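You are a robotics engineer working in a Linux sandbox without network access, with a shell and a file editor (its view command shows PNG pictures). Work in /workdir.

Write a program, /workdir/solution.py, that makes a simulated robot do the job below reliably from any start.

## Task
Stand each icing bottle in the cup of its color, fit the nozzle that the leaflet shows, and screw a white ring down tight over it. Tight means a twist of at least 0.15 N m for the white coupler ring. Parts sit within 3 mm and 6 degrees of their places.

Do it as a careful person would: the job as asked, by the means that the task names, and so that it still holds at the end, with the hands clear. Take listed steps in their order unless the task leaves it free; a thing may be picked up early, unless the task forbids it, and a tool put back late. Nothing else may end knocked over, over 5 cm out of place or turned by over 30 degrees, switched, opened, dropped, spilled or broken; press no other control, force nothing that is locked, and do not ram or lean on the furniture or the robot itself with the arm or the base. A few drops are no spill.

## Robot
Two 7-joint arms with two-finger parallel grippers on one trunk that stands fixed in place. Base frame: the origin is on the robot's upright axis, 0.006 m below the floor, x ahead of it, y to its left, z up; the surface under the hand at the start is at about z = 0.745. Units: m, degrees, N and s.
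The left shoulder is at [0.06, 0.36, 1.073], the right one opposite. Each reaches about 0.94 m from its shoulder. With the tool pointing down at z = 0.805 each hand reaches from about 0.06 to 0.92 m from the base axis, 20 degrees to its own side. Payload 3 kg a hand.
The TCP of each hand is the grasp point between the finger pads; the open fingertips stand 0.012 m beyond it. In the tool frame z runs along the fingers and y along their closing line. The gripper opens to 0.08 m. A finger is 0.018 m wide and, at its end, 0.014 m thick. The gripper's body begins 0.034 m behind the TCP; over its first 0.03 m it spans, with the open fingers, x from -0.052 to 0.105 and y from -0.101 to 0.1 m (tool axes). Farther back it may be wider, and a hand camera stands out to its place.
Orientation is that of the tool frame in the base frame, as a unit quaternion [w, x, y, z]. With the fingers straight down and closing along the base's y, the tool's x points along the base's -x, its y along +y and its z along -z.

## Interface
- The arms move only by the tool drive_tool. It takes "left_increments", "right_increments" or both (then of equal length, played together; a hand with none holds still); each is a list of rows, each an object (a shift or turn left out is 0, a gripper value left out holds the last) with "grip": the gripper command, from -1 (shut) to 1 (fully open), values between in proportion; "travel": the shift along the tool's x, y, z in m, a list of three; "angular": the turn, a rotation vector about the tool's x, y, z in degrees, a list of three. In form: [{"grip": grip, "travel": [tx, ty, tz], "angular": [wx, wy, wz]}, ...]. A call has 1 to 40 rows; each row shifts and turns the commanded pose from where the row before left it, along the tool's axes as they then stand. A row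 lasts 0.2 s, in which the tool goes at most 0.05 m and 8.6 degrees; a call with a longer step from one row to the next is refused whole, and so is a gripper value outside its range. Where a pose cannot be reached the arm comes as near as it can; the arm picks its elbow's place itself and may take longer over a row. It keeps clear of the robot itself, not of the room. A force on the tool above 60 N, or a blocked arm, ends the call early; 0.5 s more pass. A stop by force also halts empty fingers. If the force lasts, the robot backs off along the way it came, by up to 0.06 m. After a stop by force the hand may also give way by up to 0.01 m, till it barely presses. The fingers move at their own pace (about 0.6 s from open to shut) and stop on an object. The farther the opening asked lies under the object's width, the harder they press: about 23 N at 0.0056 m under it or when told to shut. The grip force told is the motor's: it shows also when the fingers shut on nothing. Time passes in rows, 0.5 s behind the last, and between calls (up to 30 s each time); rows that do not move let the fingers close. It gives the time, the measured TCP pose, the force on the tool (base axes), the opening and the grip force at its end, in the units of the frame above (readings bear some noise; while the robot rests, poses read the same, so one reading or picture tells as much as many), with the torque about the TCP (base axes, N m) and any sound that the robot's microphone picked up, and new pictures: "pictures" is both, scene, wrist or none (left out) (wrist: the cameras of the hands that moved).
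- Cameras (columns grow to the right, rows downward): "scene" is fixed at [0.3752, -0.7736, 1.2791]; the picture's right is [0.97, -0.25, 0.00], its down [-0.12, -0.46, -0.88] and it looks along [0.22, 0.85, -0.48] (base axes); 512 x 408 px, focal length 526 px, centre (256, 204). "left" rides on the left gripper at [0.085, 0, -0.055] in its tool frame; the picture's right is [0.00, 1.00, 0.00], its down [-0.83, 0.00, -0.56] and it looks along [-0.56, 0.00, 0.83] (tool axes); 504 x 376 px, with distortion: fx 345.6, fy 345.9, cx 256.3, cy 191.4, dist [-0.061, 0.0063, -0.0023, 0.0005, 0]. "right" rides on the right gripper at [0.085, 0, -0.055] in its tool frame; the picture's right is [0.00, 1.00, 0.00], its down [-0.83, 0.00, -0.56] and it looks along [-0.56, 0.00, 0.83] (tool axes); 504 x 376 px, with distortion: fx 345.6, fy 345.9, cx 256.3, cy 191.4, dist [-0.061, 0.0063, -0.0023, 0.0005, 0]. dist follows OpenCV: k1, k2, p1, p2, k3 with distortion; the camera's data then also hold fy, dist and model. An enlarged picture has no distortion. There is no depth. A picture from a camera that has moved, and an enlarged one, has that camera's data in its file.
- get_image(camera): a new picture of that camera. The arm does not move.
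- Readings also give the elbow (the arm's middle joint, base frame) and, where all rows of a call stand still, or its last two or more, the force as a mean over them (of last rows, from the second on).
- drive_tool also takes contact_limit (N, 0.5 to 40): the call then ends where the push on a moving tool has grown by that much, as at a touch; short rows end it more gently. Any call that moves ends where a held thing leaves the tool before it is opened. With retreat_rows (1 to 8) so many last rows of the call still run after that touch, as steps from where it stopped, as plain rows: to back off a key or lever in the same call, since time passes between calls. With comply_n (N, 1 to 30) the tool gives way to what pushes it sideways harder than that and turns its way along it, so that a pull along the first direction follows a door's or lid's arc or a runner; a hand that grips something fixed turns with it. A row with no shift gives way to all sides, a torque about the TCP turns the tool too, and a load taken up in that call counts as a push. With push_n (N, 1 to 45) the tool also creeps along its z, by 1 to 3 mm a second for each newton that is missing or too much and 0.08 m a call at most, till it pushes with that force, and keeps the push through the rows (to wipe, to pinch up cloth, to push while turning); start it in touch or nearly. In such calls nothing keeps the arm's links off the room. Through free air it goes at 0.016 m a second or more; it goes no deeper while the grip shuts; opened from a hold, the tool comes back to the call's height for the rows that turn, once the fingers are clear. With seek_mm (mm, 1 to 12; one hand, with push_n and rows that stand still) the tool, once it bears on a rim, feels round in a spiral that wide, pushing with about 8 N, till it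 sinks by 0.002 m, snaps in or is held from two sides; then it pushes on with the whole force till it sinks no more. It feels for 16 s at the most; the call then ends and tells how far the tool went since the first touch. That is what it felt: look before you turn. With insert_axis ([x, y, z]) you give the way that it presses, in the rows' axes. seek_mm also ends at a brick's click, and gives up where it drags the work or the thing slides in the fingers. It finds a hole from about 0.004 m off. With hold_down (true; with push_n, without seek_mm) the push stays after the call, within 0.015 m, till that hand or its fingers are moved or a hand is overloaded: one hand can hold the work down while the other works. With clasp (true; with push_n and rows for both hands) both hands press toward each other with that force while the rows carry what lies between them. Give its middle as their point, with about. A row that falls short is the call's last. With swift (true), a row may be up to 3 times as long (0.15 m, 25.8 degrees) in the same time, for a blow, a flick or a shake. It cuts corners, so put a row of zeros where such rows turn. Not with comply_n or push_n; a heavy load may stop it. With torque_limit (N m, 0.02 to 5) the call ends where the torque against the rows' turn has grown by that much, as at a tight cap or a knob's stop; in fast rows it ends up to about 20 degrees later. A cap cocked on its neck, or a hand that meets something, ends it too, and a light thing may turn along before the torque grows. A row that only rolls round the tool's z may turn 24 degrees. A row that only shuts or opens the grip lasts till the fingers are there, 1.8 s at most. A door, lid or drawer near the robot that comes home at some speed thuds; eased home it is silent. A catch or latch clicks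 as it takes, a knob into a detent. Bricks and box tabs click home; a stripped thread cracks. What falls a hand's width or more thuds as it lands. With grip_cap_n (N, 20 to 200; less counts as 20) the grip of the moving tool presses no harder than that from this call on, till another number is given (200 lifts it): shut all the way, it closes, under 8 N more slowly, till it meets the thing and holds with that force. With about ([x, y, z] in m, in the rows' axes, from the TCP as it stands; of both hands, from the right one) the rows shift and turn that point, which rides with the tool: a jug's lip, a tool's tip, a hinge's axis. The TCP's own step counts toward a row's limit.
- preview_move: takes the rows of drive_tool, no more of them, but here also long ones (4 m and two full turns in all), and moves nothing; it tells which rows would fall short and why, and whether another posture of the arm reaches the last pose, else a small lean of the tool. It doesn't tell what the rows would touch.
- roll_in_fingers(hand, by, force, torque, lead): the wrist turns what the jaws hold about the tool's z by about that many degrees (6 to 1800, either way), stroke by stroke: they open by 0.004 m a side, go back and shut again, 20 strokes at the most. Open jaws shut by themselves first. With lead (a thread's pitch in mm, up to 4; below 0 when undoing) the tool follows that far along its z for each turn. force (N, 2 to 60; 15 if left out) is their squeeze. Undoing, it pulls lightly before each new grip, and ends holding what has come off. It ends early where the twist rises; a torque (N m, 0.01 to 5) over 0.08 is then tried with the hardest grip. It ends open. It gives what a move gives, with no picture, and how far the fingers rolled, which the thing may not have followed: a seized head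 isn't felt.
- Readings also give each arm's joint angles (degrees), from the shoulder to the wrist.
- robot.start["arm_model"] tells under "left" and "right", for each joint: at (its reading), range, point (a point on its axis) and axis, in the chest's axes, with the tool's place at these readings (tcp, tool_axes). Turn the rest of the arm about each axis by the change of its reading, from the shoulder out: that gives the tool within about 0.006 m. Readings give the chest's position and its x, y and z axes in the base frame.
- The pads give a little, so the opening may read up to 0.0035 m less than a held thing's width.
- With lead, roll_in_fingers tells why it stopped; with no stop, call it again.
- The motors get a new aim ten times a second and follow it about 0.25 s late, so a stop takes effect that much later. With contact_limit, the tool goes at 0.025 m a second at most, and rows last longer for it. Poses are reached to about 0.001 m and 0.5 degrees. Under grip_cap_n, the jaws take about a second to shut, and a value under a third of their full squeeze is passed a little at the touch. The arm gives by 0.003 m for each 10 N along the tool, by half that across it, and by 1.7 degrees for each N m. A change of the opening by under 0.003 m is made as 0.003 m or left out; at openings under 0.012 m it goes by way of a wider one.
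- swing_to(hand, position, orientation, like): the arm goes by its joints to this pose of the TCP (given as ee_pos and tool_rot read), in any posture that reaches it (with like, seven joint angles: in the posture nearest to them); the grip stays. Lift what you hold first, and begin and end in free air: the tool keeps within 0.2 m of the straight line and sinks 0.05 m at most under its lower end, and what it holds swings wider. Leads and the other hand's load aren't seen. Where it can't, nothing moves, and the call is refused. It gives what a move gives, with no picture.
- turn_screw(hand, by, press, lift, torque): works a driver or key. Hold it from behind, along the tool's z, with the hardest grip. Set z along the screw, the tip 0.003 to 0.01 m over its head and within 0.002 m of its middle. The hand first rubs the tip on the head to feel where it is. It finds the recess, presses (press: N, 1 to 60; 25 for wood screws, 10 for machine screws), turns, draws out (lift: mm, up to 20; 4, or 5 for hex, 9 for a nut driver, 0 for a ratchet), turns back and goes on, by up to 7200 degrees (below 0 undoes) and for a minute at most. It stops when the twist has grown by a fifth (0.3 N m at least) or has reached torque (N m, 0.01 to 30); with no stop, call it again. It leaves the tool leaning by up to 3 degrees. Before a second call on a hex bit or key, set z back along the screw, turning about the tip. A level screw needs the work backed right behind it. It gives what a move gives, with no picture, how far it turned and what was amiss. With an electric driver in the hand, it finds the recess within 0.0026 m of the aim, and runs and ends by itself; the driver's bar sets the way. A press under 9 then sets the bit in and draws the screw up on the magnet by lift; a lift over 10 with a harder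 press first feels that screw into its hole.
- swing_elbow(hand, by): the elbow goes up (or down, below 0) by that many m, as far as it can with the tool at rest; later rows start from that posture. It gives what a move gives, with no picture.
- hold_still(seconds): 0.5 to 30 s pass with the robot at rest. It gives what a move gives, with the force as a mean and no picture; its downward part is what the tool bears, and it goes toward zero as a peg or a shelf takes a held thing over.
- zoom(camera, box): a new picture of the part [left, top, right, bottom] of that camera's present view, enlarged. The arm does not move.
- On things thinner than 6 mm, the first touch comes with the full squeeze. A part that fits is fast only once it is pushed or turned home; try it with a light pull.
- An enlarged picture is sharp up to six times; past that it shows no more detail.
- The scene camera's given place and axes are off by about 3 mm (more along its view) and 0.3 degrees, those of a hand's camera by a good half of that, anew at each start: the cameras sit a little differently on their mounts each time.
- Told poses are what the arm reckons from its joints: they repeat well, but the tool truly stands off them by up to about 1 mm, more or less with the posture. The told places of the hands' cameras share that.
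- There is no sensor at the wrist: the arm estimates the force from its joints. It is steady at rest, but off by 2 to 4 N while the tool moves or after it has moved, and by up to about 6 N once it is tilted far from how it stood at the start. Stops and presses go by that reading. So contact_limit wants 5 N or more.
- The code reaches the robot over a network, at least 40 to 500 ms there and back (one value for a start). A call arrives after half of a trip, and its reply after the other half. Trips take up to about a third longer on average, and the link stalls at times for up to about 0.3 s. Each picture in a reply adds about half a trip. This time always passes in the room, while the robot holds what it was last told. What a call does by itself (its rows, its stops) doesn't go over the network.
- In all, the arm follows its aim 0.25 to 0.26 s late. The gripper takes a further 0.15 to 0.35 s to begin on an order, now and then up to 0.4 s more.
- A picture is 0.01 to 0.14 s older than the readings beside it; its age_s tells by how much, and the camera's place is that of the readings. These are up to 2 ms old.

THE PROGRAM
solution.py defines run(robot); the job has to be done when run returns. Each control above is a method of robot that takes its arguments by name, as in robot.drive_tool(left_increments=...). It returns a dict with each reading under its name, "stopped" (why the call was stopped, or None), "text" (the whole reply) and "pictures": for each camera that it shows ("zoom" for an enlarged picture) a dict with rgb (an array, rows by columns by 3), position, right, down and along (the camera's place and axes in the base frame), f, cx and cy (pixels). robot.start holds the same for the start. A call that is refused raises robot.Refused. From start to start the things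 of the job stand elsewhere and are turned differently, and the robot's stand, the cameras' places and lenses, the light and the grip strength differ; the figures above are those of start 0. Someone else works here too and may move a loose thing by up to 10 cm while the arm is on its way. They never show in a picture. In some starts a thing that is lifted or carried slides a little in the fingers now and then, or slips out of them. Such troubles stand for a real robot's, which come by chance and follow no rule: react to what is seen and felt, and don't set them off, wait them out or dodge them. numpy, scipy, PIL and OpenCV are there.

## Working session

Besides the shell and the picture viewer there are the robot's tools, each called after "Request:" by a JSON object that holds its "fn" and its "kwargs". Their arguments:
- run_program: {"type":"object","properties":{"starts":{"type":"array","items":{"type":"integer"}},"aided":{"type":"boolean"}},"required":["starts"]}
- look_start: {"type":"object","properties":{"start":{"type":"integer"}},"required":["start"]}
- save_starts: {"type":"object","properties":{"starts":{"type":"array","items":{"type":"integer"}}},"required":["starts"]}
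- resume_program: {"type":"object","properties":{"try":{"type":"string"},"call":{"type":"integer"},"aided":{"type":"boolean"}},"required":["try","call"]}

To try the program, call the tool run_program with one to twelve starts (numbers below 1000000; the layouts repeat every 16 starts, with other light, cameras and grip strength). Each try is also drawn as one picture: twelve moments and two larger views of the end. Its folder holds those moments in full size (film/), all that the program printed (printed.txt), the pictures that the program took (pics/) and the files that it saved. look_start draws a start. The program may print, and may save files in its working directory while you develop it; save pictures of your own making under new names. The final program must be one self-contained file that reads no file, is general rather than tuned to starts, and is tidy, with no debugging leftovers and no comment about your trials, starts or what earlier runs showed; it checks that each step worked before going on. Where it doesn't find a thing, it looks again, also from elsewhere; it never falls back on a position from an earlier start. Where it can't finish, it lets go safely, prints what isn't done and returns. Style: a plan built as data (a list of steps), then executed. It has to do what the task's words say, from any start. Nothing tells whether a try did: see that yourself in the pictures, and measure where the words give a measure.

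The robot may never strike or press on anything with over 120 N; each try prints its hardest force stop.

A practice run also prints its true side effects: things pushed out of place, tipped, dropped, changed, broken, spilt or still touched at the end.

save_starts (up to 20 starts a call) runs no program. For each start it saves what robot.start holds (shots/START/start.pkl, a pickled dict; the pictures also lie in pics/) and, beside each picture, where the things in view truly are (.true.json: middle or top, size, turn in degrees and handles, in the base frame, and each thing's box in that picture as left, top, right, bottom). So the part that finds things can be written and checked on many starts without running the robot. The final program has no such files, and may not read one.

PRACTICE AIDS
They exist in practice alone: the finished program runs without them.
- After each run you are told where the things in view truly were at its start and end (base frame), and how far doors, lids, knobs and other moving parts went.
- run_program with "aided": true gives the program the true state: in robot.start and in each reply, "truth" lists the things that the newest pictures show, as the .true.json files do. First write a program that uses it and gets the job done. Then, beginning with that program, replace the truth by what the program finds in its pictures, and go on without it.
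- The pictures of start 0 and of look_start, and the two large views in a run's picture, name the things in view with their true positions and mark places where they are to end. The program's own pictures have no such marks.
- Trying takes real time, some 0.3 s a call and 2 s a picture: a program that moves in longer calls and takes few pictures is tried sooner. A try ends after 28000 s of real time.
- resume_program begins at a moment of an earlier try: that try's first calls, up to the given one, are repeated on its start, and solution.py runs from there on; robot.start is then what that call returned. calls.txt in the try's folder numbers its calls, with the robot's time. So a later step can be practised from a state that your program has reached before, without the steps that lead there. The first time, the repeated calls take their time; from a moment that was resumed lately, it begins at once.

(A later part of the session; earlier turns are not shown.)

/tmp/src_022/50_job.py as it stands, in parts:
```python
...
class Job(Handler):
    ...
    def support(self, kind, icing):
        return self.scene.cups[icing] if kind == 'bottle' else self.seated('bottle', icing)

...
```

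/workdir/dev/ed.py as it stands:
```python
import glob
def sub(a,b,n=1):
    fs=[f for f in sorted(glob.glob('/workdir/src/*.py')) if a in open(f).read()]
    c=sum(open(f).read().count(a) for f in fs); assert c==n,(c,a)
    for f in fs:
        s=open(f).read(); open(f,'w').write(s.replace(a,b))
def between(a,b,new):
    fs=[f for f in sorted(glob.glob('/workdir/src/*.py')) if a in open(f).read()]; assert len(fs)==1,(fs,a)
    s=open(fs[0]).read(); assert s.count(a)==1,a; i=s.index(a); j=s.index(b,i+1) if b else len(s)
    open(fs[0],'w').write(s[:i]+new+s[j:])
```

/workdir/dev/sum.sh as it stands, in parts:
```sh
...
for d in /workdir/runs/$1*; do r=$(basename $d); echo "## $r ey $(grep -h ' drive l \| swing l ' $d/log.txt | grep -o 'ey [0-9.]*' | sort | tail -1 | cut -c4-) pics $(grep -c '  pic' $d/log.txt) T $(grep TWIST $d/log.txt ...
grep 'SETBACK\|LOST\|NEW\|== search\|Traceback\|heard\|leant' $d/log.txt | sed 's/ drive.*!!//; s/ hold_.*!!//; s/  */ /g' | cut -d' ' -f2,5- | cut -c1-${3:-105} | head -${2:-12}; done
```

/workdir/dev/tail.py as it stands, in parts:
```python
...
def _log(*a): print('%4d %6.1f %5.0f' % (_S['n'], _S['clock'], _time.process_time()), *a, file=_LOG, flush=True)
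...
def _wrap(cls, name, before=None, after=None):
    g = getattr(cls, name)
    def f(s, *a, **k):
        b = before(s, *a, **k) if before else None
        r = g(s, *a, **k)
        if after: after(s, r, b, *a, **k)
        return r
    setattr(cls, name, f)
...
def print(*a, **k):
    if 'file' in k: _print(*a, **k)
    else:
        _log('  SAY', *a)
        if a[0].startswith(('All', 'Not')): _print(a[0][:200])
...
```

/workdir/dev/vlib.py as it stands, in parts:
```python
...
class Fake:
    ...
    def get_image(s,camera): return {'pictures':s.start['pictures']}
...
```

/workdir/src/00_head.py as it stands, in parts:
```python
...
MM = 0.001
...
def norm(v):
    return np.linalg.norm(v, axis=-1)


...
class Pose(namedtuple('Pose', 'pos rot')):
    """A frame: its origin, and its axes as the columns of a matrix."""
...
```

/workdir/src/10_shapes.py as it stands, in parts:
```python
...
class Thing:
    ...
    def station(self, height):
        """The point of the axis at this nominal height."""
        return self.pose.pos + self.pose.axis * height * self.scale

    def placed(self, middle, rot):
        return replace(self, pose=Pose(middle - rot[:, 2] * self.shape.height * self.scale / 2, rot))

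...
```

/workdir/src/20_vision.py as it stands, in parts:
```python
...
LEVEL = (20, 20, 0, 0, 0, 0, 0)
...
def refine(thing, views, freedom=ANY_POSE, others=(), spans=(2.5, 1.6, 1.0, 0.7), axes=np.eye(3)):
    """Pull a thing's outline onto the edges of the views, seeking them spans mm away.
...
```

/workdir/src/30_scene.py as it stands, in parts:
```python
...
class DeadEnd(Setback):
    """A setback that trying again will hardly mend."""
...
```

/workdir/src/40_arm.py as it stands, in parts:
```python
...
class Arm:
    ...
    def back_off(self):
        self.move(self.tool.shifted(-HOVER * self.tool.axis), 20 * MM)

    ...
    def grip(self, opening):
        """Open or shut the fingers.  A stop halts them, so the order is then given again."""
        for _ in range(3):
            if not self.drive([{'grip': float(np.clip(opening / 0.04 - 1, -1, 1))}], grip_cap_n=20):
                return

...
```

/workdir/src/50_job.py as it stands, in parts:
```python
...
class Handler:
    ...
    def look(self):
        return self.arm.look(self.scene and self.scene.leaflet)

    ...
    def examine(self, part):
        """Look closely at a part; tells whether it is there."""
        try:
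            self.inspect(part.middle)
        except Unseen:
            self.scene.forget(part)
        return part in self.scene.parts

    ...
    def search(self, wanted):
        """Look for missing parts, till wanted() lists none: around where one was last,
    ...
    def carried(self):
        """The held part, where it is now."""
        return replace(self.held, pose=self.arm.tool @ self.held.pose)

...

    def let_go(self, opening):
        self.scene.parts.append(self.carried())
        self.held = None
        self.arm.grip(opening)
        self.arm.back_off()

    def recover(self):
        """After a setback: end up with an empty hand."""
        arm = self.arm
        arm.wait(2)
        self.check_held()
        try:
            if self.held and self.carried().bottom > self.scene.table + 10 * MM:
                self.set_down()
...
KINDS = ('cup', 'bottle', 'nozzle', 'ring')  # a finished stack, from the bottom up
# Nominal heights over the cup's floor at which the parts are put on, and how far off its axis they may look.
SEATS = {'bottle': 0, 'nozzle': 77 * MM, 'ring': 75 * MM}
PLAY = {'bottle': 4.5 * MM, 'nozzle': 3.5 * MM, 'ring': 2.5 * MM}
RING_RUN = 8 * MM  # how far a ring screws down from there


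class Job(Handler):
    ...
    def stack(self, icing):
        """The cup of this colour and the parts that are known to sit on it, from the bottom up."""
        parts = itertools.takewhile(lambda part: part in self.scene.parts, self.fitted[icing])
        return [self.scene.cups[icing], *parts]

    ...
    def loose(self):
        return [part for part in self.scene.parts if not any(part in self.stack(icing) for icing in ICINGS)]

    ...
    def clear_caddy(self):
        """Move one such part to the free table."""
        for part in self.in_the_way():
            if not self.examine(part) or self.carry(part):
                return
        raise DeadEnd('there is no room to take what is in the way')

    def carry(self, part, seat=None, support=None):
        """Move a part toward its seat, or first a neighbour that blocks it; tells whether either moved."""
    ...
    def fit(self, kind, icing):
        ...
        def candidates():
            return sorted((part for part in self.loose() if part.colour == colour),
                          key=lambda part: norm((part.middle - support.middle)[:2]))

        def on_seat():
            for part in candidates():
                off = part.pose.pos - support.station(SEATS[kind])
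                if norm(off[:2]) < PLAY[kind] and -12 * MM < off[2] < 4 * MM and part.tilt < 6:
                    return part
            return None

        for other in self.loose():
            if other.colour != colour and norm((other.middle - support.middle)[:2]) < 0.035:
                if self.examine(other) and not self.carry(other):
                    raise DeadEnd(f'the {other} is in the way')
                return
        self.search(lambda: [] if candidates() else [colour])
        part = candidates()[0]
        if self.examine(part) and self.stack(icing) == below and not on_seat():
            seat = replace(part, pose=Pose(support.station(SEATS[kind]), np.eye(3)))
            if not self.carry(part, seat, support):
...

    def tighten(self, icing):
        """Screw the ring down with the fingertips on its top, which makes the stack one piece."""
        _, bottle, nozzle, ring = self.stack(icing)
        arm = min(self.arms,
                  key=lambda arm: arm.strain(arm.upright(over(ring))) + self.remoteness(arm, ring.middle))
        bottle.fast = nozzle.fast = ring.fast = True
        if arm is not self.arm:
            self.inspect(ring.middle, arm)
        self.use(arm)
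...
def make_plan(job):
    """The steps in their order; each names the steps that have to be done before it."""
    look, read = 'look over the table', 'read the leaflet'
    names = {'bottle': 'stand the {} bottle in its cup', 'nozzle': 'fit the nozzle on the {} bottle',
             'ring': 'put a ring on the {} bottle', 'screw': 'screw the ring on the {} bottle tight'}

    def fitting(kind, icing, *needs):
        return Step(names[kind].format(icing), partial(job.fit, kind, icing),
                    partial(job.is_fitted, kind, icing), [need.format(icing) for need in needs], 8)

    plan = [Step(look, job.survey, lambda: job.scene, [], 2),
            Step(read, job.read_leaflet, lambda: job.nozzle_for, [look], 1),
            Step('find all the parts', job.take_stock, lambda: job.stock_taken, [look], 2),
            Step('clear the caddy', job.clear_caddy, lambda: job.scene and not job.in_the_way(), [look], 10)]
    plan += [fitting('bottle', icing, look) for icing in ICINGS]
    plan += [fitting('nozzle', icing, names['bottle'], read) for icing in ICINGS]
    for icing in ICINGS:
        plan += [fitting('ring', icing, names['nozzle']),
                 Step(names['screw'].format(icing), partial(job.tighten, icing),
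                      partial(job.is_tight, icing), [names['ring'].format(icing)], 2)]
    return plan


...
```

```bash
cd /workdir; cat dev/raw.sh; dev/raw.sh 048_start227 612 680 | cut -c1-200
```

```text
#!/bin/bash
awk -v a=$2 -v b=$3 '$1>=a && $1<=b' /workdir/runs/$1/log.txt | sed 's/  */ /g; s/ j \[.*\] ey [-0-9.]*//; s/stops so far[^|]*|\?//; s/; the commanded.*//' | cut -d' ' -f1-3,5- | cut -c1-170
 612 791.0 pic 84
 612 791.0 seen 84 pink cup [620. -47.1 756.8] t0 m0.57 d [-0.1 0.6 0. ]
 612 791.0 seen 84 yellow cup [ 616.2 -135. 756.8] t0 m0.52 d [ 0.7 -0.6 0. ]
 612 791.0 seen 84 silver nozzle [ 618.2 -134.6 847.4] t0 m0.76 err[ 0.2 -0.6 1.4]/0 d [ 0.9 0. -0.4]
 612 791.0 seen 84 white ring [ 617.7 -134.7 823.5] t0 m0.77 err[-0.3 -0.7 0.5]/0 d [0.7 0.3 0.4]
 612 791.0 SAY the ring on the yellow bottle took 0.45 N m
 612 791.0 == fit ring green
 613 794.8 drive r 11 [0.5899, -0.5744, 0.8779] F [-2.0, -0.1, 0.4] Tz -0.02 w 0.0499 g 0.1 
 614 794.8 pic 85
 615 799.0 drive r 18 [0.538, -0.5246, 0.8798] F [-1.0, 0.6, -1.0] Tz -0.05 w 0.0499 g 0.0 
 616 799.0 pic 86
 616 799.0 seen 86 white ring [ 570.7 -544.4 752.6] t0 m0.77 err[-0.3 -0.4 0.6]/0 d [ 0. -0.8 -0.3]
 616 799.0 PICK white ring right cost 0.93 pitch 0 lean 0 twist 55 open 68 at [ 570.7 -544.4 762.6] tilt 0
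 617 800.7 swing r 0 [0.5377, -0.525, 0.8801] F [-2.5, 1.2, -0.1] Tz -0.08 w 0.0499 g 0.1 
 618 801.5 drive r 1 [0.5703, -0.5447, 0.863] F [-2.4, -0.2, -0.3] Tz 0.04 w 0.0499 g 0.0 
 619 802.2 drive r 1 [0.5713, -0.5442, 0.8186] F [-1.5, 0.7, 0.0] Tz -0.05 w 0.0499 g 0.1 
 620 804.3 drive r 1 [0.5713, -0.5458, 0.8177] F [-1.4, 0.8, -1.1] Tz -0.02 w 0.0678 g 0.0 
 621 805.6 hold_ r 0 [0.5713, -0.5458, 0.8176] F [-1.3, 0.9, -1.2] Tz -0.02 w 0.0678 g 0.0 
 622 806.3 drive r 1 [0.5708, -0.5438, 0.8173] F [-1.0, 0.4, -0.5] Tz 0.11 w 0.0678 g 0.1 
 623 807.5 hold_ r 0 [0.5709, -0.5439, 0.8173] F [-0.9, 0.3, -0.6] Tz 0.12 w 0.0678 g 0.1 
 624 807.5 pic 87
 625 810.6 drive r 12 cl [0.5693, -0.5452, 0.7623] F [-1.2, 0.5, 0.4] Tz 0.16 w 0.0678 g 0.0 
 626 811.9 hold_ r 0 [0.5693, -0.5449, 0.7623] F [-1.1, 0.5, 0.3] Tz 0.17 w 0.0678 g 0.1 
 627 812.6 drive r 1 [0.5707, -0.5448, 0.7623] F [-1.8, 0.8, 0.0] Tz 0.17 w 0.0678 g 0.1 
 628 813.9 hold_ r 0 [0.5707, -0.5449, 0.7624] F [-1.9, 0.8, 0.0] Tz 0.16 w 0.0678 g 0.1 
 629 815.8 drive r 1 [0.5709, -0.5445, 0.7624] F [-1.4, 0.2, -0.2] Tz 0.15 w 0.041 g 20.7 
 630 815.8 pic 88
 630 815.8 inhand0 white ring m0.72 d [-0. 2.] size 1.006 true off [0.2 0.3 1. ] tilt 0
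 630 815.8 PUT right cost 0.96 pitch 0 lean 0 twist 59 open 68 at [ 613.9 -218.4 841.8] tilt 0
 631 817.1 swing r 0 [0.5711, -0.5448, 0.7626] F [-1.2, 0.8, -1.6] Tz 0.09 w 0.041 g 20.5 
 632 818.3 drive r 3 [0.5715, -0.5441, 0.8881] F [-1.3, 0.8, -0.4] Tz -0.01 w 0.041 g 20.0 
 633 820.3 drive r 7 [0.6129, -0.2188, 0.9072] F [-1.9, 0.0, -0.2] Tz 0.16 w 0.041 g 19.6 
 634 820.3 pic 89
 634 820.3 inhand1 white ring m0.67 d [ 0.1 -2.1] size 0.985 true off [ 0.7 -0.6 0.9] tilt 0
 634 820.3 SLID
 634 820.3 PUT right cost 3.01 pitch 0 lean 0 twist 63 open 68 at [ 500.1 -216. 760.9] tilt 0
 635 821.7 drive r 3 [0.5002, -0.2165, 0.9077] F [0.2, 0.8, -0.6] Tz 0.13 w 0.041 g 20.0 
 636 827.3 drive r 25 cl [0.5001, -0.2172, 0.7827] F [-1.2, 0.5, 0.1] Tz 0.3 w 0.041 g 20.7 
 637 828.0 drive r 1 [0.5, -0.2157, 0.7826] F [-1.7, 1.0, 0.5] Tz 0.17 w 0.041 g 20.7 
 638 829.4 drive r 4 cl [0.5001, -0.2163, 0.7651] F [-1.2, 0.7, 1.1] Tz 0.18 w 0.041 g 20.4 
 639 830.6 hold_ r 0 [0.5004, -0.2164, 0.7654] F [-0.8, 0.9, 1.3] Tz 0.18 w 0.041 g 21.0 
 640 831.4 drive r 1 [0.4996, -0.2158, 0.7654] F [-1.3, 0.3, 0.2] Tz 0.18 w 0.041 g 20.4 
 641 832.6 hold_ r 0 [0.4996, -0.2159, 0.7654] F [-1.2, 0.3, 0.2] Tz 0.17 w 0.041 g 20.6 
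 642 833.4 drive r 1 [0.4999, -0.2156, 0.7641] F [-1.3, 0.4, 0.3] Tz 0.12 w 0.041 g 20.6 
 643 834.6 hold_ r 0 [0.4999, -0.2156, 0.7643] F [-1.4, 0.4, 0.3] Tz 0.12 w 0.041 g 20.3 
 644 835.4 drive r 1 [0.5004, -0.2161, 0.7653] F [-2.0, 0.1, -0.4] Tz 0.12 w 0.041 g 21.0 
 645 836.6 drive r 5 cl [0.5005, -0.2163, 0.7624] F [-1.6, 0.5, 1.4] Tz -0.04 w 0.041 g 20.6 !! stopped in row 3 (right hand): the force on the tool changed by as much as
 645 836.6 lower 1.5 aim [0. 1.2] end [ 0.4 -0.3 1.5]
 646 837.7 drive r 1 [0.5005, -0.2163, 0.7624] F [-1.3, 0.7, 0.8] Tz 0.01 w 0.0682 g 0.0 
 647 838.9 drive r 3 [0.5002, -0.2162, 0.8173] F [-1.0, 0.6, -0.2] Tz -0.11 w 0.0682 g 0.1 
 648 839.7 drive r 1 [0.5007, -0.2164, 0.8631] F [-0.6, 0.7, -1.3] Tz -0.1 w 0.0682 g 0.1 
 649 840.5 drive r 1 [0.462, -0.2156, 0.8776] F [-1.5, 0.8, 0.5] Tz -0.05 w 0.0682 g 0.1 
 650 840.5 pic 90
 651 844.8 drive r 18 [0.5327, -0.2353, 0.8779] F [-1.9, 0.1, -0.5] Tz 0.0 w 0.0682 g 0.1 
 652 844.8 pic 91
 652 844.8 LOST 91 white ring [ 500.4 -216.3 752.6] t0 m0.00 err[ -0.6 -21.3 0.6]/0
 652 844.8 NEW 91 white ring [ 501. -196. 752.5] t0 m0.75 err[-0. -1. 0.5]/0
 652 844.8 == fit ring green
 653 846.4 drive r 1 [0.534, -0.2147, 0.8784] F [-1.9, -0.3, 0.6] Tz 0.14 w 0.0682 g 0.0 
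 654 846.4 pic 92
 655 850.7 drive r 18 [0.4629, -0.1956, 0.8791] F [-0.2, -0.1, -0.6] Tz -0.02 w 0.0682 g 0.1 
 656 850.7 pic 93
 656 850.7 seen 93 white ring [ 501.2 -195.8 752.9] t0 m0.77 err[ 0.2 -0.8 0.9]/0 d [0.3 0.2 0.4]
 656 850.7 PICK white ring right cost 0.94 pitch 0 lean 0 twist 65 open 68 at [ 501.2 -195.8 762.9] tilt 0
 657 851.9 drive r 1 [0.5014, -0.1953, 0.8628] F [-2.4, 0.5, -0.2] Tz -0.02 w 0.0682 g 0.1 
 658 852.6 drive r 1 [0.5012, -0.1964, 0.8182] F [-1.7, -0.4, 0.4] Tz 0.07 w 0.0682 g 0.0 
 659 853.4 drive r 1 [0.5014, -0.1965, 0.8178] F [-2.2, -0.1, 0.2] Tz 0.05 w 0.0682 g 0.1 
 660 854.6 hold_ r 0 [0.5013, -0.1965, 0.8178] F [-2.2, -0.2, 0.3] Tz 0.04 w 0.0682 g 0.0 
 661 854.6 pic 94
 662 857.7 drive r 12 cl [0.5004, -0.1958, 0.7625] F [-1.8, -0.1, 0.8] Tz 0.09 w 0.0682 g 0.0 
 663 859.0 hold_ r 0 [0.5003, -0.1958, 0.7626] F [-1.7, -0.2, 0.8] Tz 0.08 w 0.0682 g 0.1 
 664 861.1 drive r 1 [0.5003, -0.1958, 0.7626] F [-1.7, -0.2, 0.8] Tz 0.09 w 0.041 g 20.4 
 665 861.1 pic 95
 665 861.1 inhand0 white ring m0.70 d [0. 0.3] size 0.988 true off [ 0.2 -0.3 1.3] tilt 0
 665 861.1 PUT right cost 0.99 pitch 0 lean 0 twist 59 open 68 at [ 612.8 -218.4 841.7] tilt 0
 666 862.5 drive r 3 [0.5, -0.1964, 0.9027] F [-0.8, 1.3, -1.1] Tz -0.04 w 0.041 g 20.6 
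 667 864.4 drive r 3 [0.6118, -0.2183, 0.9084] F [-1.6, 1.5, -0.5] Tz -0.01 w 0.041 g 20.5 
 668 864.4 pic 96
 668 864.4 inhand1 white ring m0.69 d [ 0. -0.3] size 0.999 true off [0. 0.2 1.3] tilt 0
 669 865.3 drive r 1 [0.6131, -0.2189, 0.9088] F [-1.3, 1.0, -0.2] Tz 0.01 w 0.041 g 20.5 
 670 867.6 drive r 9 cl [0.6135, -0.2187, 0.8659] F [-1.3, 1.8, 0.5] Tz 0.11 w 0.041 g 20.6 
 671 868.9 hold_ r 0 [0.6134, -0.2187, 0.8661] F [-1.4, 1.8, 0.5] Tz 0.11 w 0.041 g 21.0 
 672 871.2 drive r 11 cl [0.613, -0.2184, 0.844] F [-1.7, 0.2, 0.8] Tz 0.14 w 0.041 g 20.5 !! stopped in row 9 (right hand): the force on the tool changed by as much as w
 672 871.2 lower 2.3 aim [ 1.1 -0.4] end [-0.1 0.3 2.3]
 673 872.4 drive r 1 [0.6131, -0.2182, 0.844] F [-2.1, 0.2, 0.3] Tz -0.06 w 0.0678 g 0.1 
 674 874.3 drive r 3 [0.6135, -0.2182, 0.8991] F [-2.0, -1.1, -1.3] Tz -0.04 w 0.0678 g 0.1 
 675 875.2 drive r 1 [0.5986, -0.2182, 0.9257] F [-2.2, -0.1, -0.3] Tz 0.11 w 0.0678 g 0.0 
 676 875.2 pic 97
 677 879.5 drive r 18 [0.6266, -0.2267, 0.9256] F [-1.4, 1.2, 0.5] Tz 0.07 w 0.0678 g 0.1 
 678 879.5 pic 98
 678 879.5 LOST 98 green bottle [ 613.8 -218.4 792.2] t0 m0.75 err[-0.2 -3.4 -1.8]/7
 678 879.5 LOST 98 blue nozzle [ 612.9 -218.2 848.8] t0 m0.70 err[ -1.1 -10.2 0.8]/7
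 678 879.5 LOST 98 white ring [ 614. -218.4 834.3] t0 m0.00 err[-0. -8.4 -1.7]/7
 678 879.5 seen 98 yellow cup [ 615.9 -134.3 756.8] t0 m0.54 d [-0.3 0.7 0. ]
 678 879.5 seen 98 green cup [ 612.8 -218.9 756.8] t0 m0.55 d [-0.4 1. 0. ]
 678 879.5 seen 98 white ring [ 618.2 -135. 823.7] t0 m0.79 err[ 0.2 -1. 0.7]/0 d [ 0.5 -0.3 0.2]
 678 879.5 == fit bottle green
 678 879.5 == search ['green']
 679 890.1 drive r 2 [0.6852, -0.2597, 0.9549] F [-1.2, 0.4, -0.2] Tz 0.11 w 0.0678 g 0.1 
 680 890.1 pic 99
```

```bash
cd /workdir; cat dev/build.sh; cat dev/e_lvl.py; sed -n '643,648p;670,675p' runs/048_start227/calls.txt | cut -c1-220; ls dev; grep -n "scale" runs/048_start227/log.txt | head -2
```

```text
#!/bin/bash
cd /workdir
if [ "$1" = final ]; then cat src/*.py > solution.py; else cat src/*.py dev/tail.py $@ > solution.py; fi
python -c "import solution" && python -m pyflakes solution.py 2>/dev/null
def _fl(s, sweeps): s.table, s.scale = 0.7352, 1.0756
Scene.find_level = _fl
def _fc(self, views):
    row = [Thing(CUP, self.scale, Pose(np.array([x, y, self.table + PLATE * self.scale]), np.eye(3))) for x, y in ((0.6575, 0.194), (0.6805, 0.106), (0.703, 0.018))]
    self.cups = {name: replace(cup, colour=name, seated=True, fast=True) for name, cup in zip(ICINGS, row)}
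    along = unit(row[2].middle - row[0].middle)
    length, width = 0.3 * self.scale * along, 0.09 * self.scale * np.cross(Z, along)
    self.fixtures = [sheet(row[1].pose.pos - (length + width) / 2, length, width, 4 * MM)]
Scene.find_caddy = _fc
643 834.6 s hold_still
644 835.4 s drive_tool
645 836.6 s drive_tool
646 837.7 s drive_tool
647 838.9 s drive_tool
648 839.7 s drive_tool
670 867.6 s drive_tool
671 868.9 s hold_still
672 871.2 s drive_tool
673 872.4 s drive_tool
674 874.3 s drive_tool
675 875.2 s drive_tool
build.sh
c1.py
e1.py
e10.py
e11.py
e2.py
e20.py
e3.py
e30.py
e31.py
e32.py
e33.py
e3b.py
e4.py
e5.py
e6.py
e7.py
e8.py
e9.py
e_bottles.py
e_lvl.py
e_neck.py
ed.py
elb.py
ev.sh
f1.py
f2.py
f3.py
g.py
h1.py
h2.py
m_scene0.png
m_scene1.png
meas.py
mont.py
montage.py
p1.py
p2.py
pic.py
r1.py
r10.py
r11.out
r11.pkl
r11.py
r12.py
r13.py
r14.py
r2.py
r3.pkl
r3.py
r4.py
r5.py
r6.pkl
r6.py
r7.py
r8.py
r9.pkl
r9.py
raw.sh
scr.py
show.sh
solution_037.py
solution_043.py
sum.sh
t1.py
t2.py
tail.py
truths.py
u1.py
u2.py
u3.py
v.png
v1.png
v1.py
v10.py
v11.py
v12.py
v13.py
v14.py
v15.py
v16.py
v2.py
v3.py
v4.py
v5.py
v6.py
v7.py
v8.png
v8.py
v9.py
vision_043.py
vlib.py
w1.py
xlib.py
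34:  32   30.1     7   table 0.7431 scale 1.001 [array([-0.1, -1.7, -1.8]), array([-1.7,  0.1, -0.8])]
985: 720  960.6    67   table 0.7431 scale 1.001 [array([-0.1, -1.7, -1.8]), array([-1.7,  0.1, -0.8])]
```

```bash
cd /workdir; cat > solution.py <<'E'
import numpy as np
def run(robot):
    def ring():
        r = robot.get_image(camera='right')
        t = [x for x in r['truth'] if x['name'].endswith('ring')]
        x = min(t, key=lambda x: np.linalg.norm(np.array(x['centre'][:2]) - [0.5, -0.21]))
        return x['centre'], x.get('tilt')
    print(robot.start['right_gripper_width'], ring())
    for w in (0.044, 0.047, 0.052, 0.068):
        r = robot.drive_tool(right_increments=[{'grip': w / 0.04 - 1}], grip_cap_n=20)
        print(w, r['right_gripper_width'], r['right_grip_force'], r['right_contact_force'], ring())
    r = robot.drive_tool(right_increments=[{'travel': [0, 0, -0.018]}] * 3)
    print(ring())
E
```

```text
(no output)
```

Request:
{"fn": "resume_program", "kwargs": {"try": "048_start227", "call": 645, "aided": true}}

```text
start 227: the program ran to its end; ended at 843 s after 11 calls; force stops 0; side effects: none; picture: runs/049_start227/film.png
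truly, at the start (base frame, m): pink icing bottle middle [0.752, 0.024, 0.787], turned -171.0 degrees; gold star nozzle middle [0.521, -0.213, 0.765], turned 137.0 degrees; yellow icing bottle middle [0.501, 0.167, 0.787], turned -115.0 degrees; silver round nozzle middle [0.572, -0.443, 0.765], turned 49.0 degrees; green icing bottle middle [0.743, -0.06, 0.787], turned -56.0 degrees; blue ribbon nozzle middle [0.825, -0.473, 0.765], turned 96.0 degrees; white coupler ring middle [0.752, -0.192, 0.752], turned 143.0 degrees; white coupler ring middle [0.571, -0.544, 0.752], turned -158.0 degrees; white coupler ring middle [0.613, -0.364, 0.752], turned 70.0 degrees; nozzle peg board middle [0.697, -0.387, 0.753], turned -92.0 degrees
truly, at the end (base frame, m): pink icing bottle middle [0.621, -0.049, 0.791], turned 158.0 degrees; yellow icing bottle middle [0.618, -0.134, 0.791], turned -170.0 degrees; green icing bottle middle [0.613, -0.219, 0.791], turned -13.0 degrees; blue ribbon nozzle middle [0.613, -0.219, 0.846], turned 126.0 degrees; white coupler ring middle [0.621, -0.049, 0.823], turned -57.0 degrees; white coupler ring middle [0.5, -0.213, 0.752], turned -128.0 degrees; nozzle peg board middle [0.697, -0.387, 0.753], turned -92.0 degrees; leaflet middle [0.909, -0.139, 0.88], turned -94.0 degrees
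0.041 ([0.5, -0.216, 0.752], 0)
0.044 0.0442 0.0 [-1.6, 0.8, -0.2] ([0.5, -0.215, 0.752], 0)
0.047 0.047 0.2 [-1.6, 0.7, -0.4] ([0.5, -0.213, 0.752], 0)
0.052 0.0522 0.1 [-1.7, 0.8, -0.4] ([0.5, -0.213, 0.752], 0)
0.068 0.0682 0.0 [-1.7, 0.7, -0.4] ([0.5, -0.213, 0.752], 0)
([0.5, -0.213, 0.752], 0)
```

```bash
cd /workdir; sed -i 's/for w in (0.044, 0.047, 0.052, 0.068)/for w in (0.0445, 0.068)/' solution.py
```

```text
(no output)
```

Request:
{"fn": "resume_program", "kwargs": {"try": "048_start227", "call": 645, "aided": true}}

```text
start 227: the program ran to its end; ended at 841 s after 7 calls; force stops 0; side effects: none; picture: runs/050_start227/film.png
truly, at the start (base frame, m): pink icing bottle middle [0.752, 0.024, 0.787], turned -171.0 degrees; gold star nozzle middle [0.521, -0.213, 0.765], turned 137.0 degrees; yellow icing bottle middle [0.501, 0.167, 0.787], turned -115.0 degrees; silver round nozzle middle [0.572, -0.443, 0.765], turned 49.0 degrees; green icing bottle middle [0.743, -0.06, 0.787], turned -56.0 degrees; blue ribbon nozzle middle [0.825, -0.473, 0.765], turned 96.0 degrees; white coupler ring middle [0.752, -0.192, 0.752], turned 143.0 degrees; white coupler ring middle [0.571, -0.544, 0.752], turned -158.0 degrees; white coupler ring middle [0.613, -0.364, 0.752], turned 70.0 degrees; nozzle peg board middle [0.697, -0.387, 0.753], turned -92.0 degrees
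truly, at the end (base frame, m): pink icing bottle middle [0.621, -0.049, 0.791], turned 158.0 degrees; gold star nozzle middle [0.621, -0.049, 0.846], turned 127.0 degrees; yellow icing bottle middle [0.618, -0.134, 0.791], turned -170.0 degrees; green icing bottle middle [0.613, -0.219, 0.791], turned -13.0 degrees; blue ribbon nozzle middle [0.613, -0.219, 0.846], turned 126.0 degrees; white coupler ring middle [0.621, -0.049, 0.823], turned -57.0 degrees; white coupler ring middle [0.5, -0.203, 0.752], turned -128.0 degrees; nozzle peg board middle [0.697, -0.387, 0.753], turned -92.0 degrees; leaflet middle [0.909, -0.139, 0.88], turned -94.0 degrees
0.041 ([0.5, -0.216, 0.752], 0)
0.0445 0.0442 0.0 [-1.6, 0.8, -0.2] ([0.5, -0.215, 0.752], 0)
0.068 0.0682 0.2 [-1.6, 0.7, -0.5] ([0.5, -0.203, 0.752], 0)
([0.5, -0.203, 0.752], 0)
```

```bash
cd /workdir; sed -i 's/for w in (0.0445, 0.068)/for w in (0.047, 0.068)/' solution.py
```

```text
(no output)
```

Request:
{"fn": "resume_program", "kwargs": {"try": "048_start227", "call": 645, "aided": true}}

```text
start 227: the program ran to its end; ended at 841 s after 7 calls; force stops 0; side effects: none; picture: runs/051_start227/film.png
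truly, at the start (base frame, m): pink icing bottle middle [0.752, 0.024, 0.787], turned -171.0 degrees; gold star nozzle middle [0.521, -0.213, 0.765], turned 137.0 degrees; yellow icing bottle middle [0.501, 0.167, 0.787], turned -115.0 degrees; silver round nozzle middle [0.572, -0.443, 0.765], turned 49.0 degrees; green icing bottle middle [0.743, -0.06, 0.787], turned -56.0 degrees; blue ribbon nozzle middle [0.825, -0.473, 0.765], turned 96.0 degrees; white coupler ring middle [0.752, -0.192, 0.752], turned 143.0 degrees; white coupler ring middle [0.571, -0.544, 0.752], turned -158.0 degrees; white coupler ring middle [0.613, -0.364, 0.752], turned 70.0 degrees; nozzle peg board middle [0.697, -0.387, 0.753], turned -92.0 degrees
truly, at the end (base frame, m): pink icing bottle middle [0.621, -0.049, 0.791], turned 158.0 degrees; gold star nozzle middle [0.621, -0.049, 0.846], turned 127.0 degrees; yellow icing bottle middle [0.618, -0.134, 0.791], turned -170.0 degrees; green icing bottle middle [0.613, -0.219, 0.791], turned -13.0 degrees; blue ribbon nozzle middle [0.613, -0.219, 0.846], turned 126.0 degrees; white coupler ring middle [0.621, -0.049, 0.823], turned -57.0 degrees; white coupler ring middle [0.5, -0.213, 0.752], turned -128.0 degrees; nozzle peg board middle [0.697, -0.387, 0.753], turned -92.0 degrees; leaflet middle [0.909, -0.139, 0.88], turned -94.0 degrees
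0.041 ([0.5, -0.216, 0.752], 0)
0.047 0.047 0.0 [-1.7, 0.8, -0.1] ([0.5, -0.213, 0.752], 0)
0.068 0.0682 0.2 [-1.6, 0.8, -0.4] ([0.5, -0.213, 0.752], 0)
([0.5, -0.213, 0.752], 0)
```

```bash
cd /workdir; cat > solution.py <<'E'
import numpy as np
def run(robot):
    p = np.array(robot.start['right_ee_pos'])
    def ring():
        r = robot.get_image(camera='right')
        t = [x for x in r['truth'] if np.linalg.norm(np.array(x['centre'][:2]) - p[:2]) < 0.035]
        return [(x['name'].split()[-1], x['centre'], x.get('tilt')) for x in t]
    print(robot.start['right_gripper_width'], ring())
    for w in (0.047, 0.068):
        r = robot.drive_tool(right_increments=[{'grip': w / 0.04 - 1}], grip_cap_n=20)
        print(w, r['right_gripper_width'], r['right_grip_force'], r['right_contact_force'], ring())
    r = robot.drive_tool(right_increments=[{'travel': [0, 0, -0.018]}] * 3)
    print(ring())
E
```

```text
(no output)
```

Request:
{"fn": "resume_program", "kwargs": {"try": "048_start227", "call": 672, "aided": true}}

```text
start 227: the program ran to its end; ended at 876 s after 7 calls; force stops 0; side effects: none; picture: runs/052_start227/film.png
truly, at the start (base frame, m): pink icing bottle middle [0.752, 0.024, 0.787], turned -171.0 degrees; gold star nozzle middle [0.521, -0.213, 0.765], turned 137.0 degrees; yellow icing bottle middle [0.501, 0.167, 0.787], turned -115.0 degrees; silver round nozzle middle [0.572, -0.443, 0.765], turned 49.0 degrees; green icing bottle middle [0.743, -0.06, 0.787], turned -56.0 degrees; blue ribbon nozzle middle [0.825, -0.473, 0.765], turned 96.0 degrees; white coupler ring middle [0.752, -0.192, 0.752], turned 143.0 degrees; white coupler ring middle [0.571, -0.544, 0.752], turned -158.0 degrees; white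 coupler ring middle [0.613, -0.364, 0.752], turned 70.0 degrees; nozzle peg board middle [0.697, -0.387, 0.753], turned -92.0 degrees
truly, at the end (base frame, m): pink icing bottle middle [0.621, -0.049, 0.791], turned 158.0 degrees; gold star nozzle middle [0.621, -0.049, 0.846], turned 127.0 degrees; yellow icing bottle middle [0.618, -0.134, 0.791], turned -170.0 degrees; silver round nozzle middle [0.618, -0.134, 0.846], turned 45.0 degrees; green icing bottle middle [0.614, -0.219, 0.791], turned -10.0 degrees; blue ribbon nozzle middle [0.613, -0.218, 0.846], turned 140.0 degrees; white coupler ring middle [0.621, -0.049, 0.823], turned -57.0 degrees; white coupler ring middle [0.614, -0.219, 0.833], turned -129.0 degrees; white coupler ring middle [0.618, -0.134, 0.823], turned -138.0 degrees; nozzle peg board middle [0.697, -0.387, 0.753], turned -92.0 degrees; leaflet middle [0.909, -0.139, 0.88], turned -94.0 degrees
0.041 [('bottle', [0.614, -0.218, 0.791], 0), ('nozzle', [0.614, -0.218, 0.846], 0), ('ring', [0.614, -0.218, 0.833], 0)]
0.047 0.047 0.0 [-1.4, 0.8, 0.4] [('bottle', [0.614, -0.219, 0.791], 0), ('nozzle', [0.613, -0.218, 0.846], 0), ('ring', [0.614, -0.219, 0.833], 0)]
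0.068 0.0678 0.0 [-1.4, 0.8, 0.5] [('bottle', [0.614, -0.219, 0.791], 0), ('nozzle', [0.613, -0.218, 0.846], 0), ('ring', [0.614, -0.219, 0.833], 0)]
[('bottle', [0.614, -0.219, 0.791], 0), ('nozzle', [0.613, -0.218, 0.846], 0), ('ring', [0.614, -0.219, 0.833], 0)]
```

```bash
cd /workdir; cat > solution.py <<'E'
import numpy as np
def run(robot):
    p = np.array(robot.start['right_ee_pos'])
    def ring():
        r = robot.get_image(camera='right')
        t = [x for x in r['truth'] if np.linalg.norm(np.array(x['centre'][:2]) - p[:2]) < 0.035]
        return [(x['name'].split()[-1], x['centre'], x.get('tilt')) for x in t]
    for w in (0.0475, 0.068):
        r = robot.drive_tool(right_increments=[{'grip': w / 0.04 - 1}], grip_cap_n=20)
    r = robot.drive_tool(right_increments=[{'travel': [0, 0, -0.018]}] * 3)
    print(ring())
E
```

```text
(no output)
```

Request:
{"fn": "resume_program", "kwargs": {"try": "048_start227", "call": 645, "aided": true}}

```text
start 227: the program ran to its end; ended at 840 s after 4 calls; force stops 0; side effects: none; picture: runs/053_start227/film.png
truly, at the start (base frame, m): pink icing bottle middle [0.752, 0.024, 0.787], turned -171.0 degrees; gold star nozzle middle [0.521, -0.213, 0.765], turned 137.0 degrees; yellow icing bottle middle [0.501, 0.167, 0.787], turned -115.0 degrees; silver round nozzle middle [0.572, -0.443, 0.765], turned 49.0 degrees; green icing bottle middle [0.743, -0.06, 0.787], turned -56.0 degrees; blue ribbon nozzle middle [0.825, -0.473, 0.765], turned 96.0 degrees; white coupler ring middle [0.752, -0.192, 0.752], turned 143.0 degrees; white coupler ring middle [0.571, -0.544, 0.752], turned -158.0 degrees; white coupler ring middle [0.613, -0.364, 0.752], turned 70.0 degrees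; nozzle peg board middle [0.697, -0.387, 0.753], turned -92.0 degrees
truly, at the end (base frame, m): pink icing bottle middle [0.621, -0.049, 0.791], turned 158.0 degrees; gold star nozzle middle [0.621, -0.049, 0.846], turned 127.0 degrees; yellow icing bottle middle [0.618, -0.134, 0.791], turned -170.0 degrees; green icing bottle middle [0.613, -0.219, 0.791], turned -13.0 degrees; blue ribbon nozzle middle [0.613, -0.219, 0.846], turned 126.0 degrees; white coupler ring middle [0.621, -0.049, 0.823], turned -57.0 degrees; white coupler ring middle [0.5, -0.203, 0.752], turned -128.0 degrees; nozzle peg board middle [0.697, -0.387, 0.753], turned -92.0 degrees; leaflet middle [0.909, -0.139, 0.88], turned -94.0 degrees
[('ring', [0.5, -0.203, 0.752], 0)]
```

```bash
cd /workdir/dev; python - <<'E'
from ed import *
sub('''    def let_go(self, opening):
        self.scene.parts.append(self.carried())
        self.held = None
        self.arm.grip(opening)
        self.arm.back_off()
''','''    def let_go(self, opening):
        """A light part may cling to a pad, so the fingers open by degrees till it is seen to stay behind."""
        arm, part = self.arm, self.carried()
        self.scene.parts.append(part)
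        self.held = None
        for stage in np.arange(arm.opening + 6 * MM, opening - 3 * MM, 6 * MM):
            arm.grip(stage)
            before, part = part, refine(part, [self.look()], LEVEL)
            if abs((part.middle - before.middle) @ arm.tool.rot @ Y) < 1.5 * MM:
                break
        arm.grip(opening)
        arm.back_off()
''')
sub('''# Nominal heights over the cup's floor at which the parts are put on, and how far off its axis they may look.
SEATS = {'bottle': 0, 'nozzle': 77 * MM, 'ring': 75 * MM}
PLAY = {'bottle': 4.5 * MM, 'nozzle': 3.5 * MM, 'ring': 2.5 * MM}
RING_RUN = 8 * MM  # how far a ring screws down from there
''','''# Nominal heights over the cup's floor at which the parts are put on.
SEATS = {'bottle': 0, 'nozzle': 77 * MM, 'ring': 75 * MM}
RING_RUN = 8 * MM  # how far a ring screws down from there
PLAY = 6 * MM      # how far off its seat's axis a part may look
''')
sub("PLAY[kind]","PLAY")
between('''        for other in self.loose():
            if other.colour != colour and norm''','''    def tighten(self, icing):''','''        blocking = [other for other in self.loose()
                    if other.colour != colour and norm((other.middle - support.middle)[:2]) < 0.035]
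        if blocking and not on_seat():
            if self.examine(blocking[0]) and not self.carry(blocking[0]):
                raise DeadEnd(f'the {blocking[0]} is in the way')
            return
        self.search(lambda: [] if candidates() else [colour])
        part = candidates()[0]
        if self.examine(part) and self.stack(icing) == below and not on_seat():
            seat = replace(part, pose=Pose(support.station(SEATS[kind]), np.eye(3)))
            if not self.carry(part, seat, support):
                raise DeadEnd(f'there is no room to take the {part}')
        part = on_seat()
        if part and self.stack(icing) == below:
            part.seated, part.pose = True, part.placed(part.middle, np.eye(3)).pose
            self.fitted[icing] = below[1:] + [part]

''')
sub('''        """Move one such part to the free table."""
        for part''','''        """Move one such part to the free table; whatever comes of it, stock has to be taken anew."""
        self.stock_taken = False
        for part''')
sub("lambda: job.stock_taken, [look], 2)","lambda: job.stock_taken, [look], 10)")
E
cat >> tail.py <<'E'
_wrap(Job, 'let_go', lambda s, *a: _S['pics'], lambda s, r, b, *a: _S['pics'] - b > 1 and _log('  CLUNG', _S['pics'] - b))
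E
sed -i "s/grep 'SETBACK/grep 'CLUNG\\\\|SETBACK/" sum.sh; cat sum.sh; ./build.sh
```

```text
#!/bin/bash
# events of note
for d in /workdir/runs/$1*; do r=$(basename $d); echo "## $r ey $(grep -h ' drive l \| swing l ' $d/log.txt | grep -o 'ey [0-9.]*' | sort | tail -1 | cut -c4-) pics $(grep -c '  pic' $d/log.txt) T $(grep TWIST $d/log.txt | awk '{print $NF}' | tr '\n' ' ') wr $(grep -c WRIGGLE $d/log.txt) slid $(grep -c SLID $d/log.txt)"
grep 'CLUNG\|SETBACK\|LOST\|NEW\|== search\|Traceback\|heard\|leant' $d/log.txt | sed 's/ drive.*!!//; s/ hold_.*!!//; s/  */ /g' | cut -d' ' -f2,5- | cut -c1-${3:-105} | head -${2:-12}; done
```

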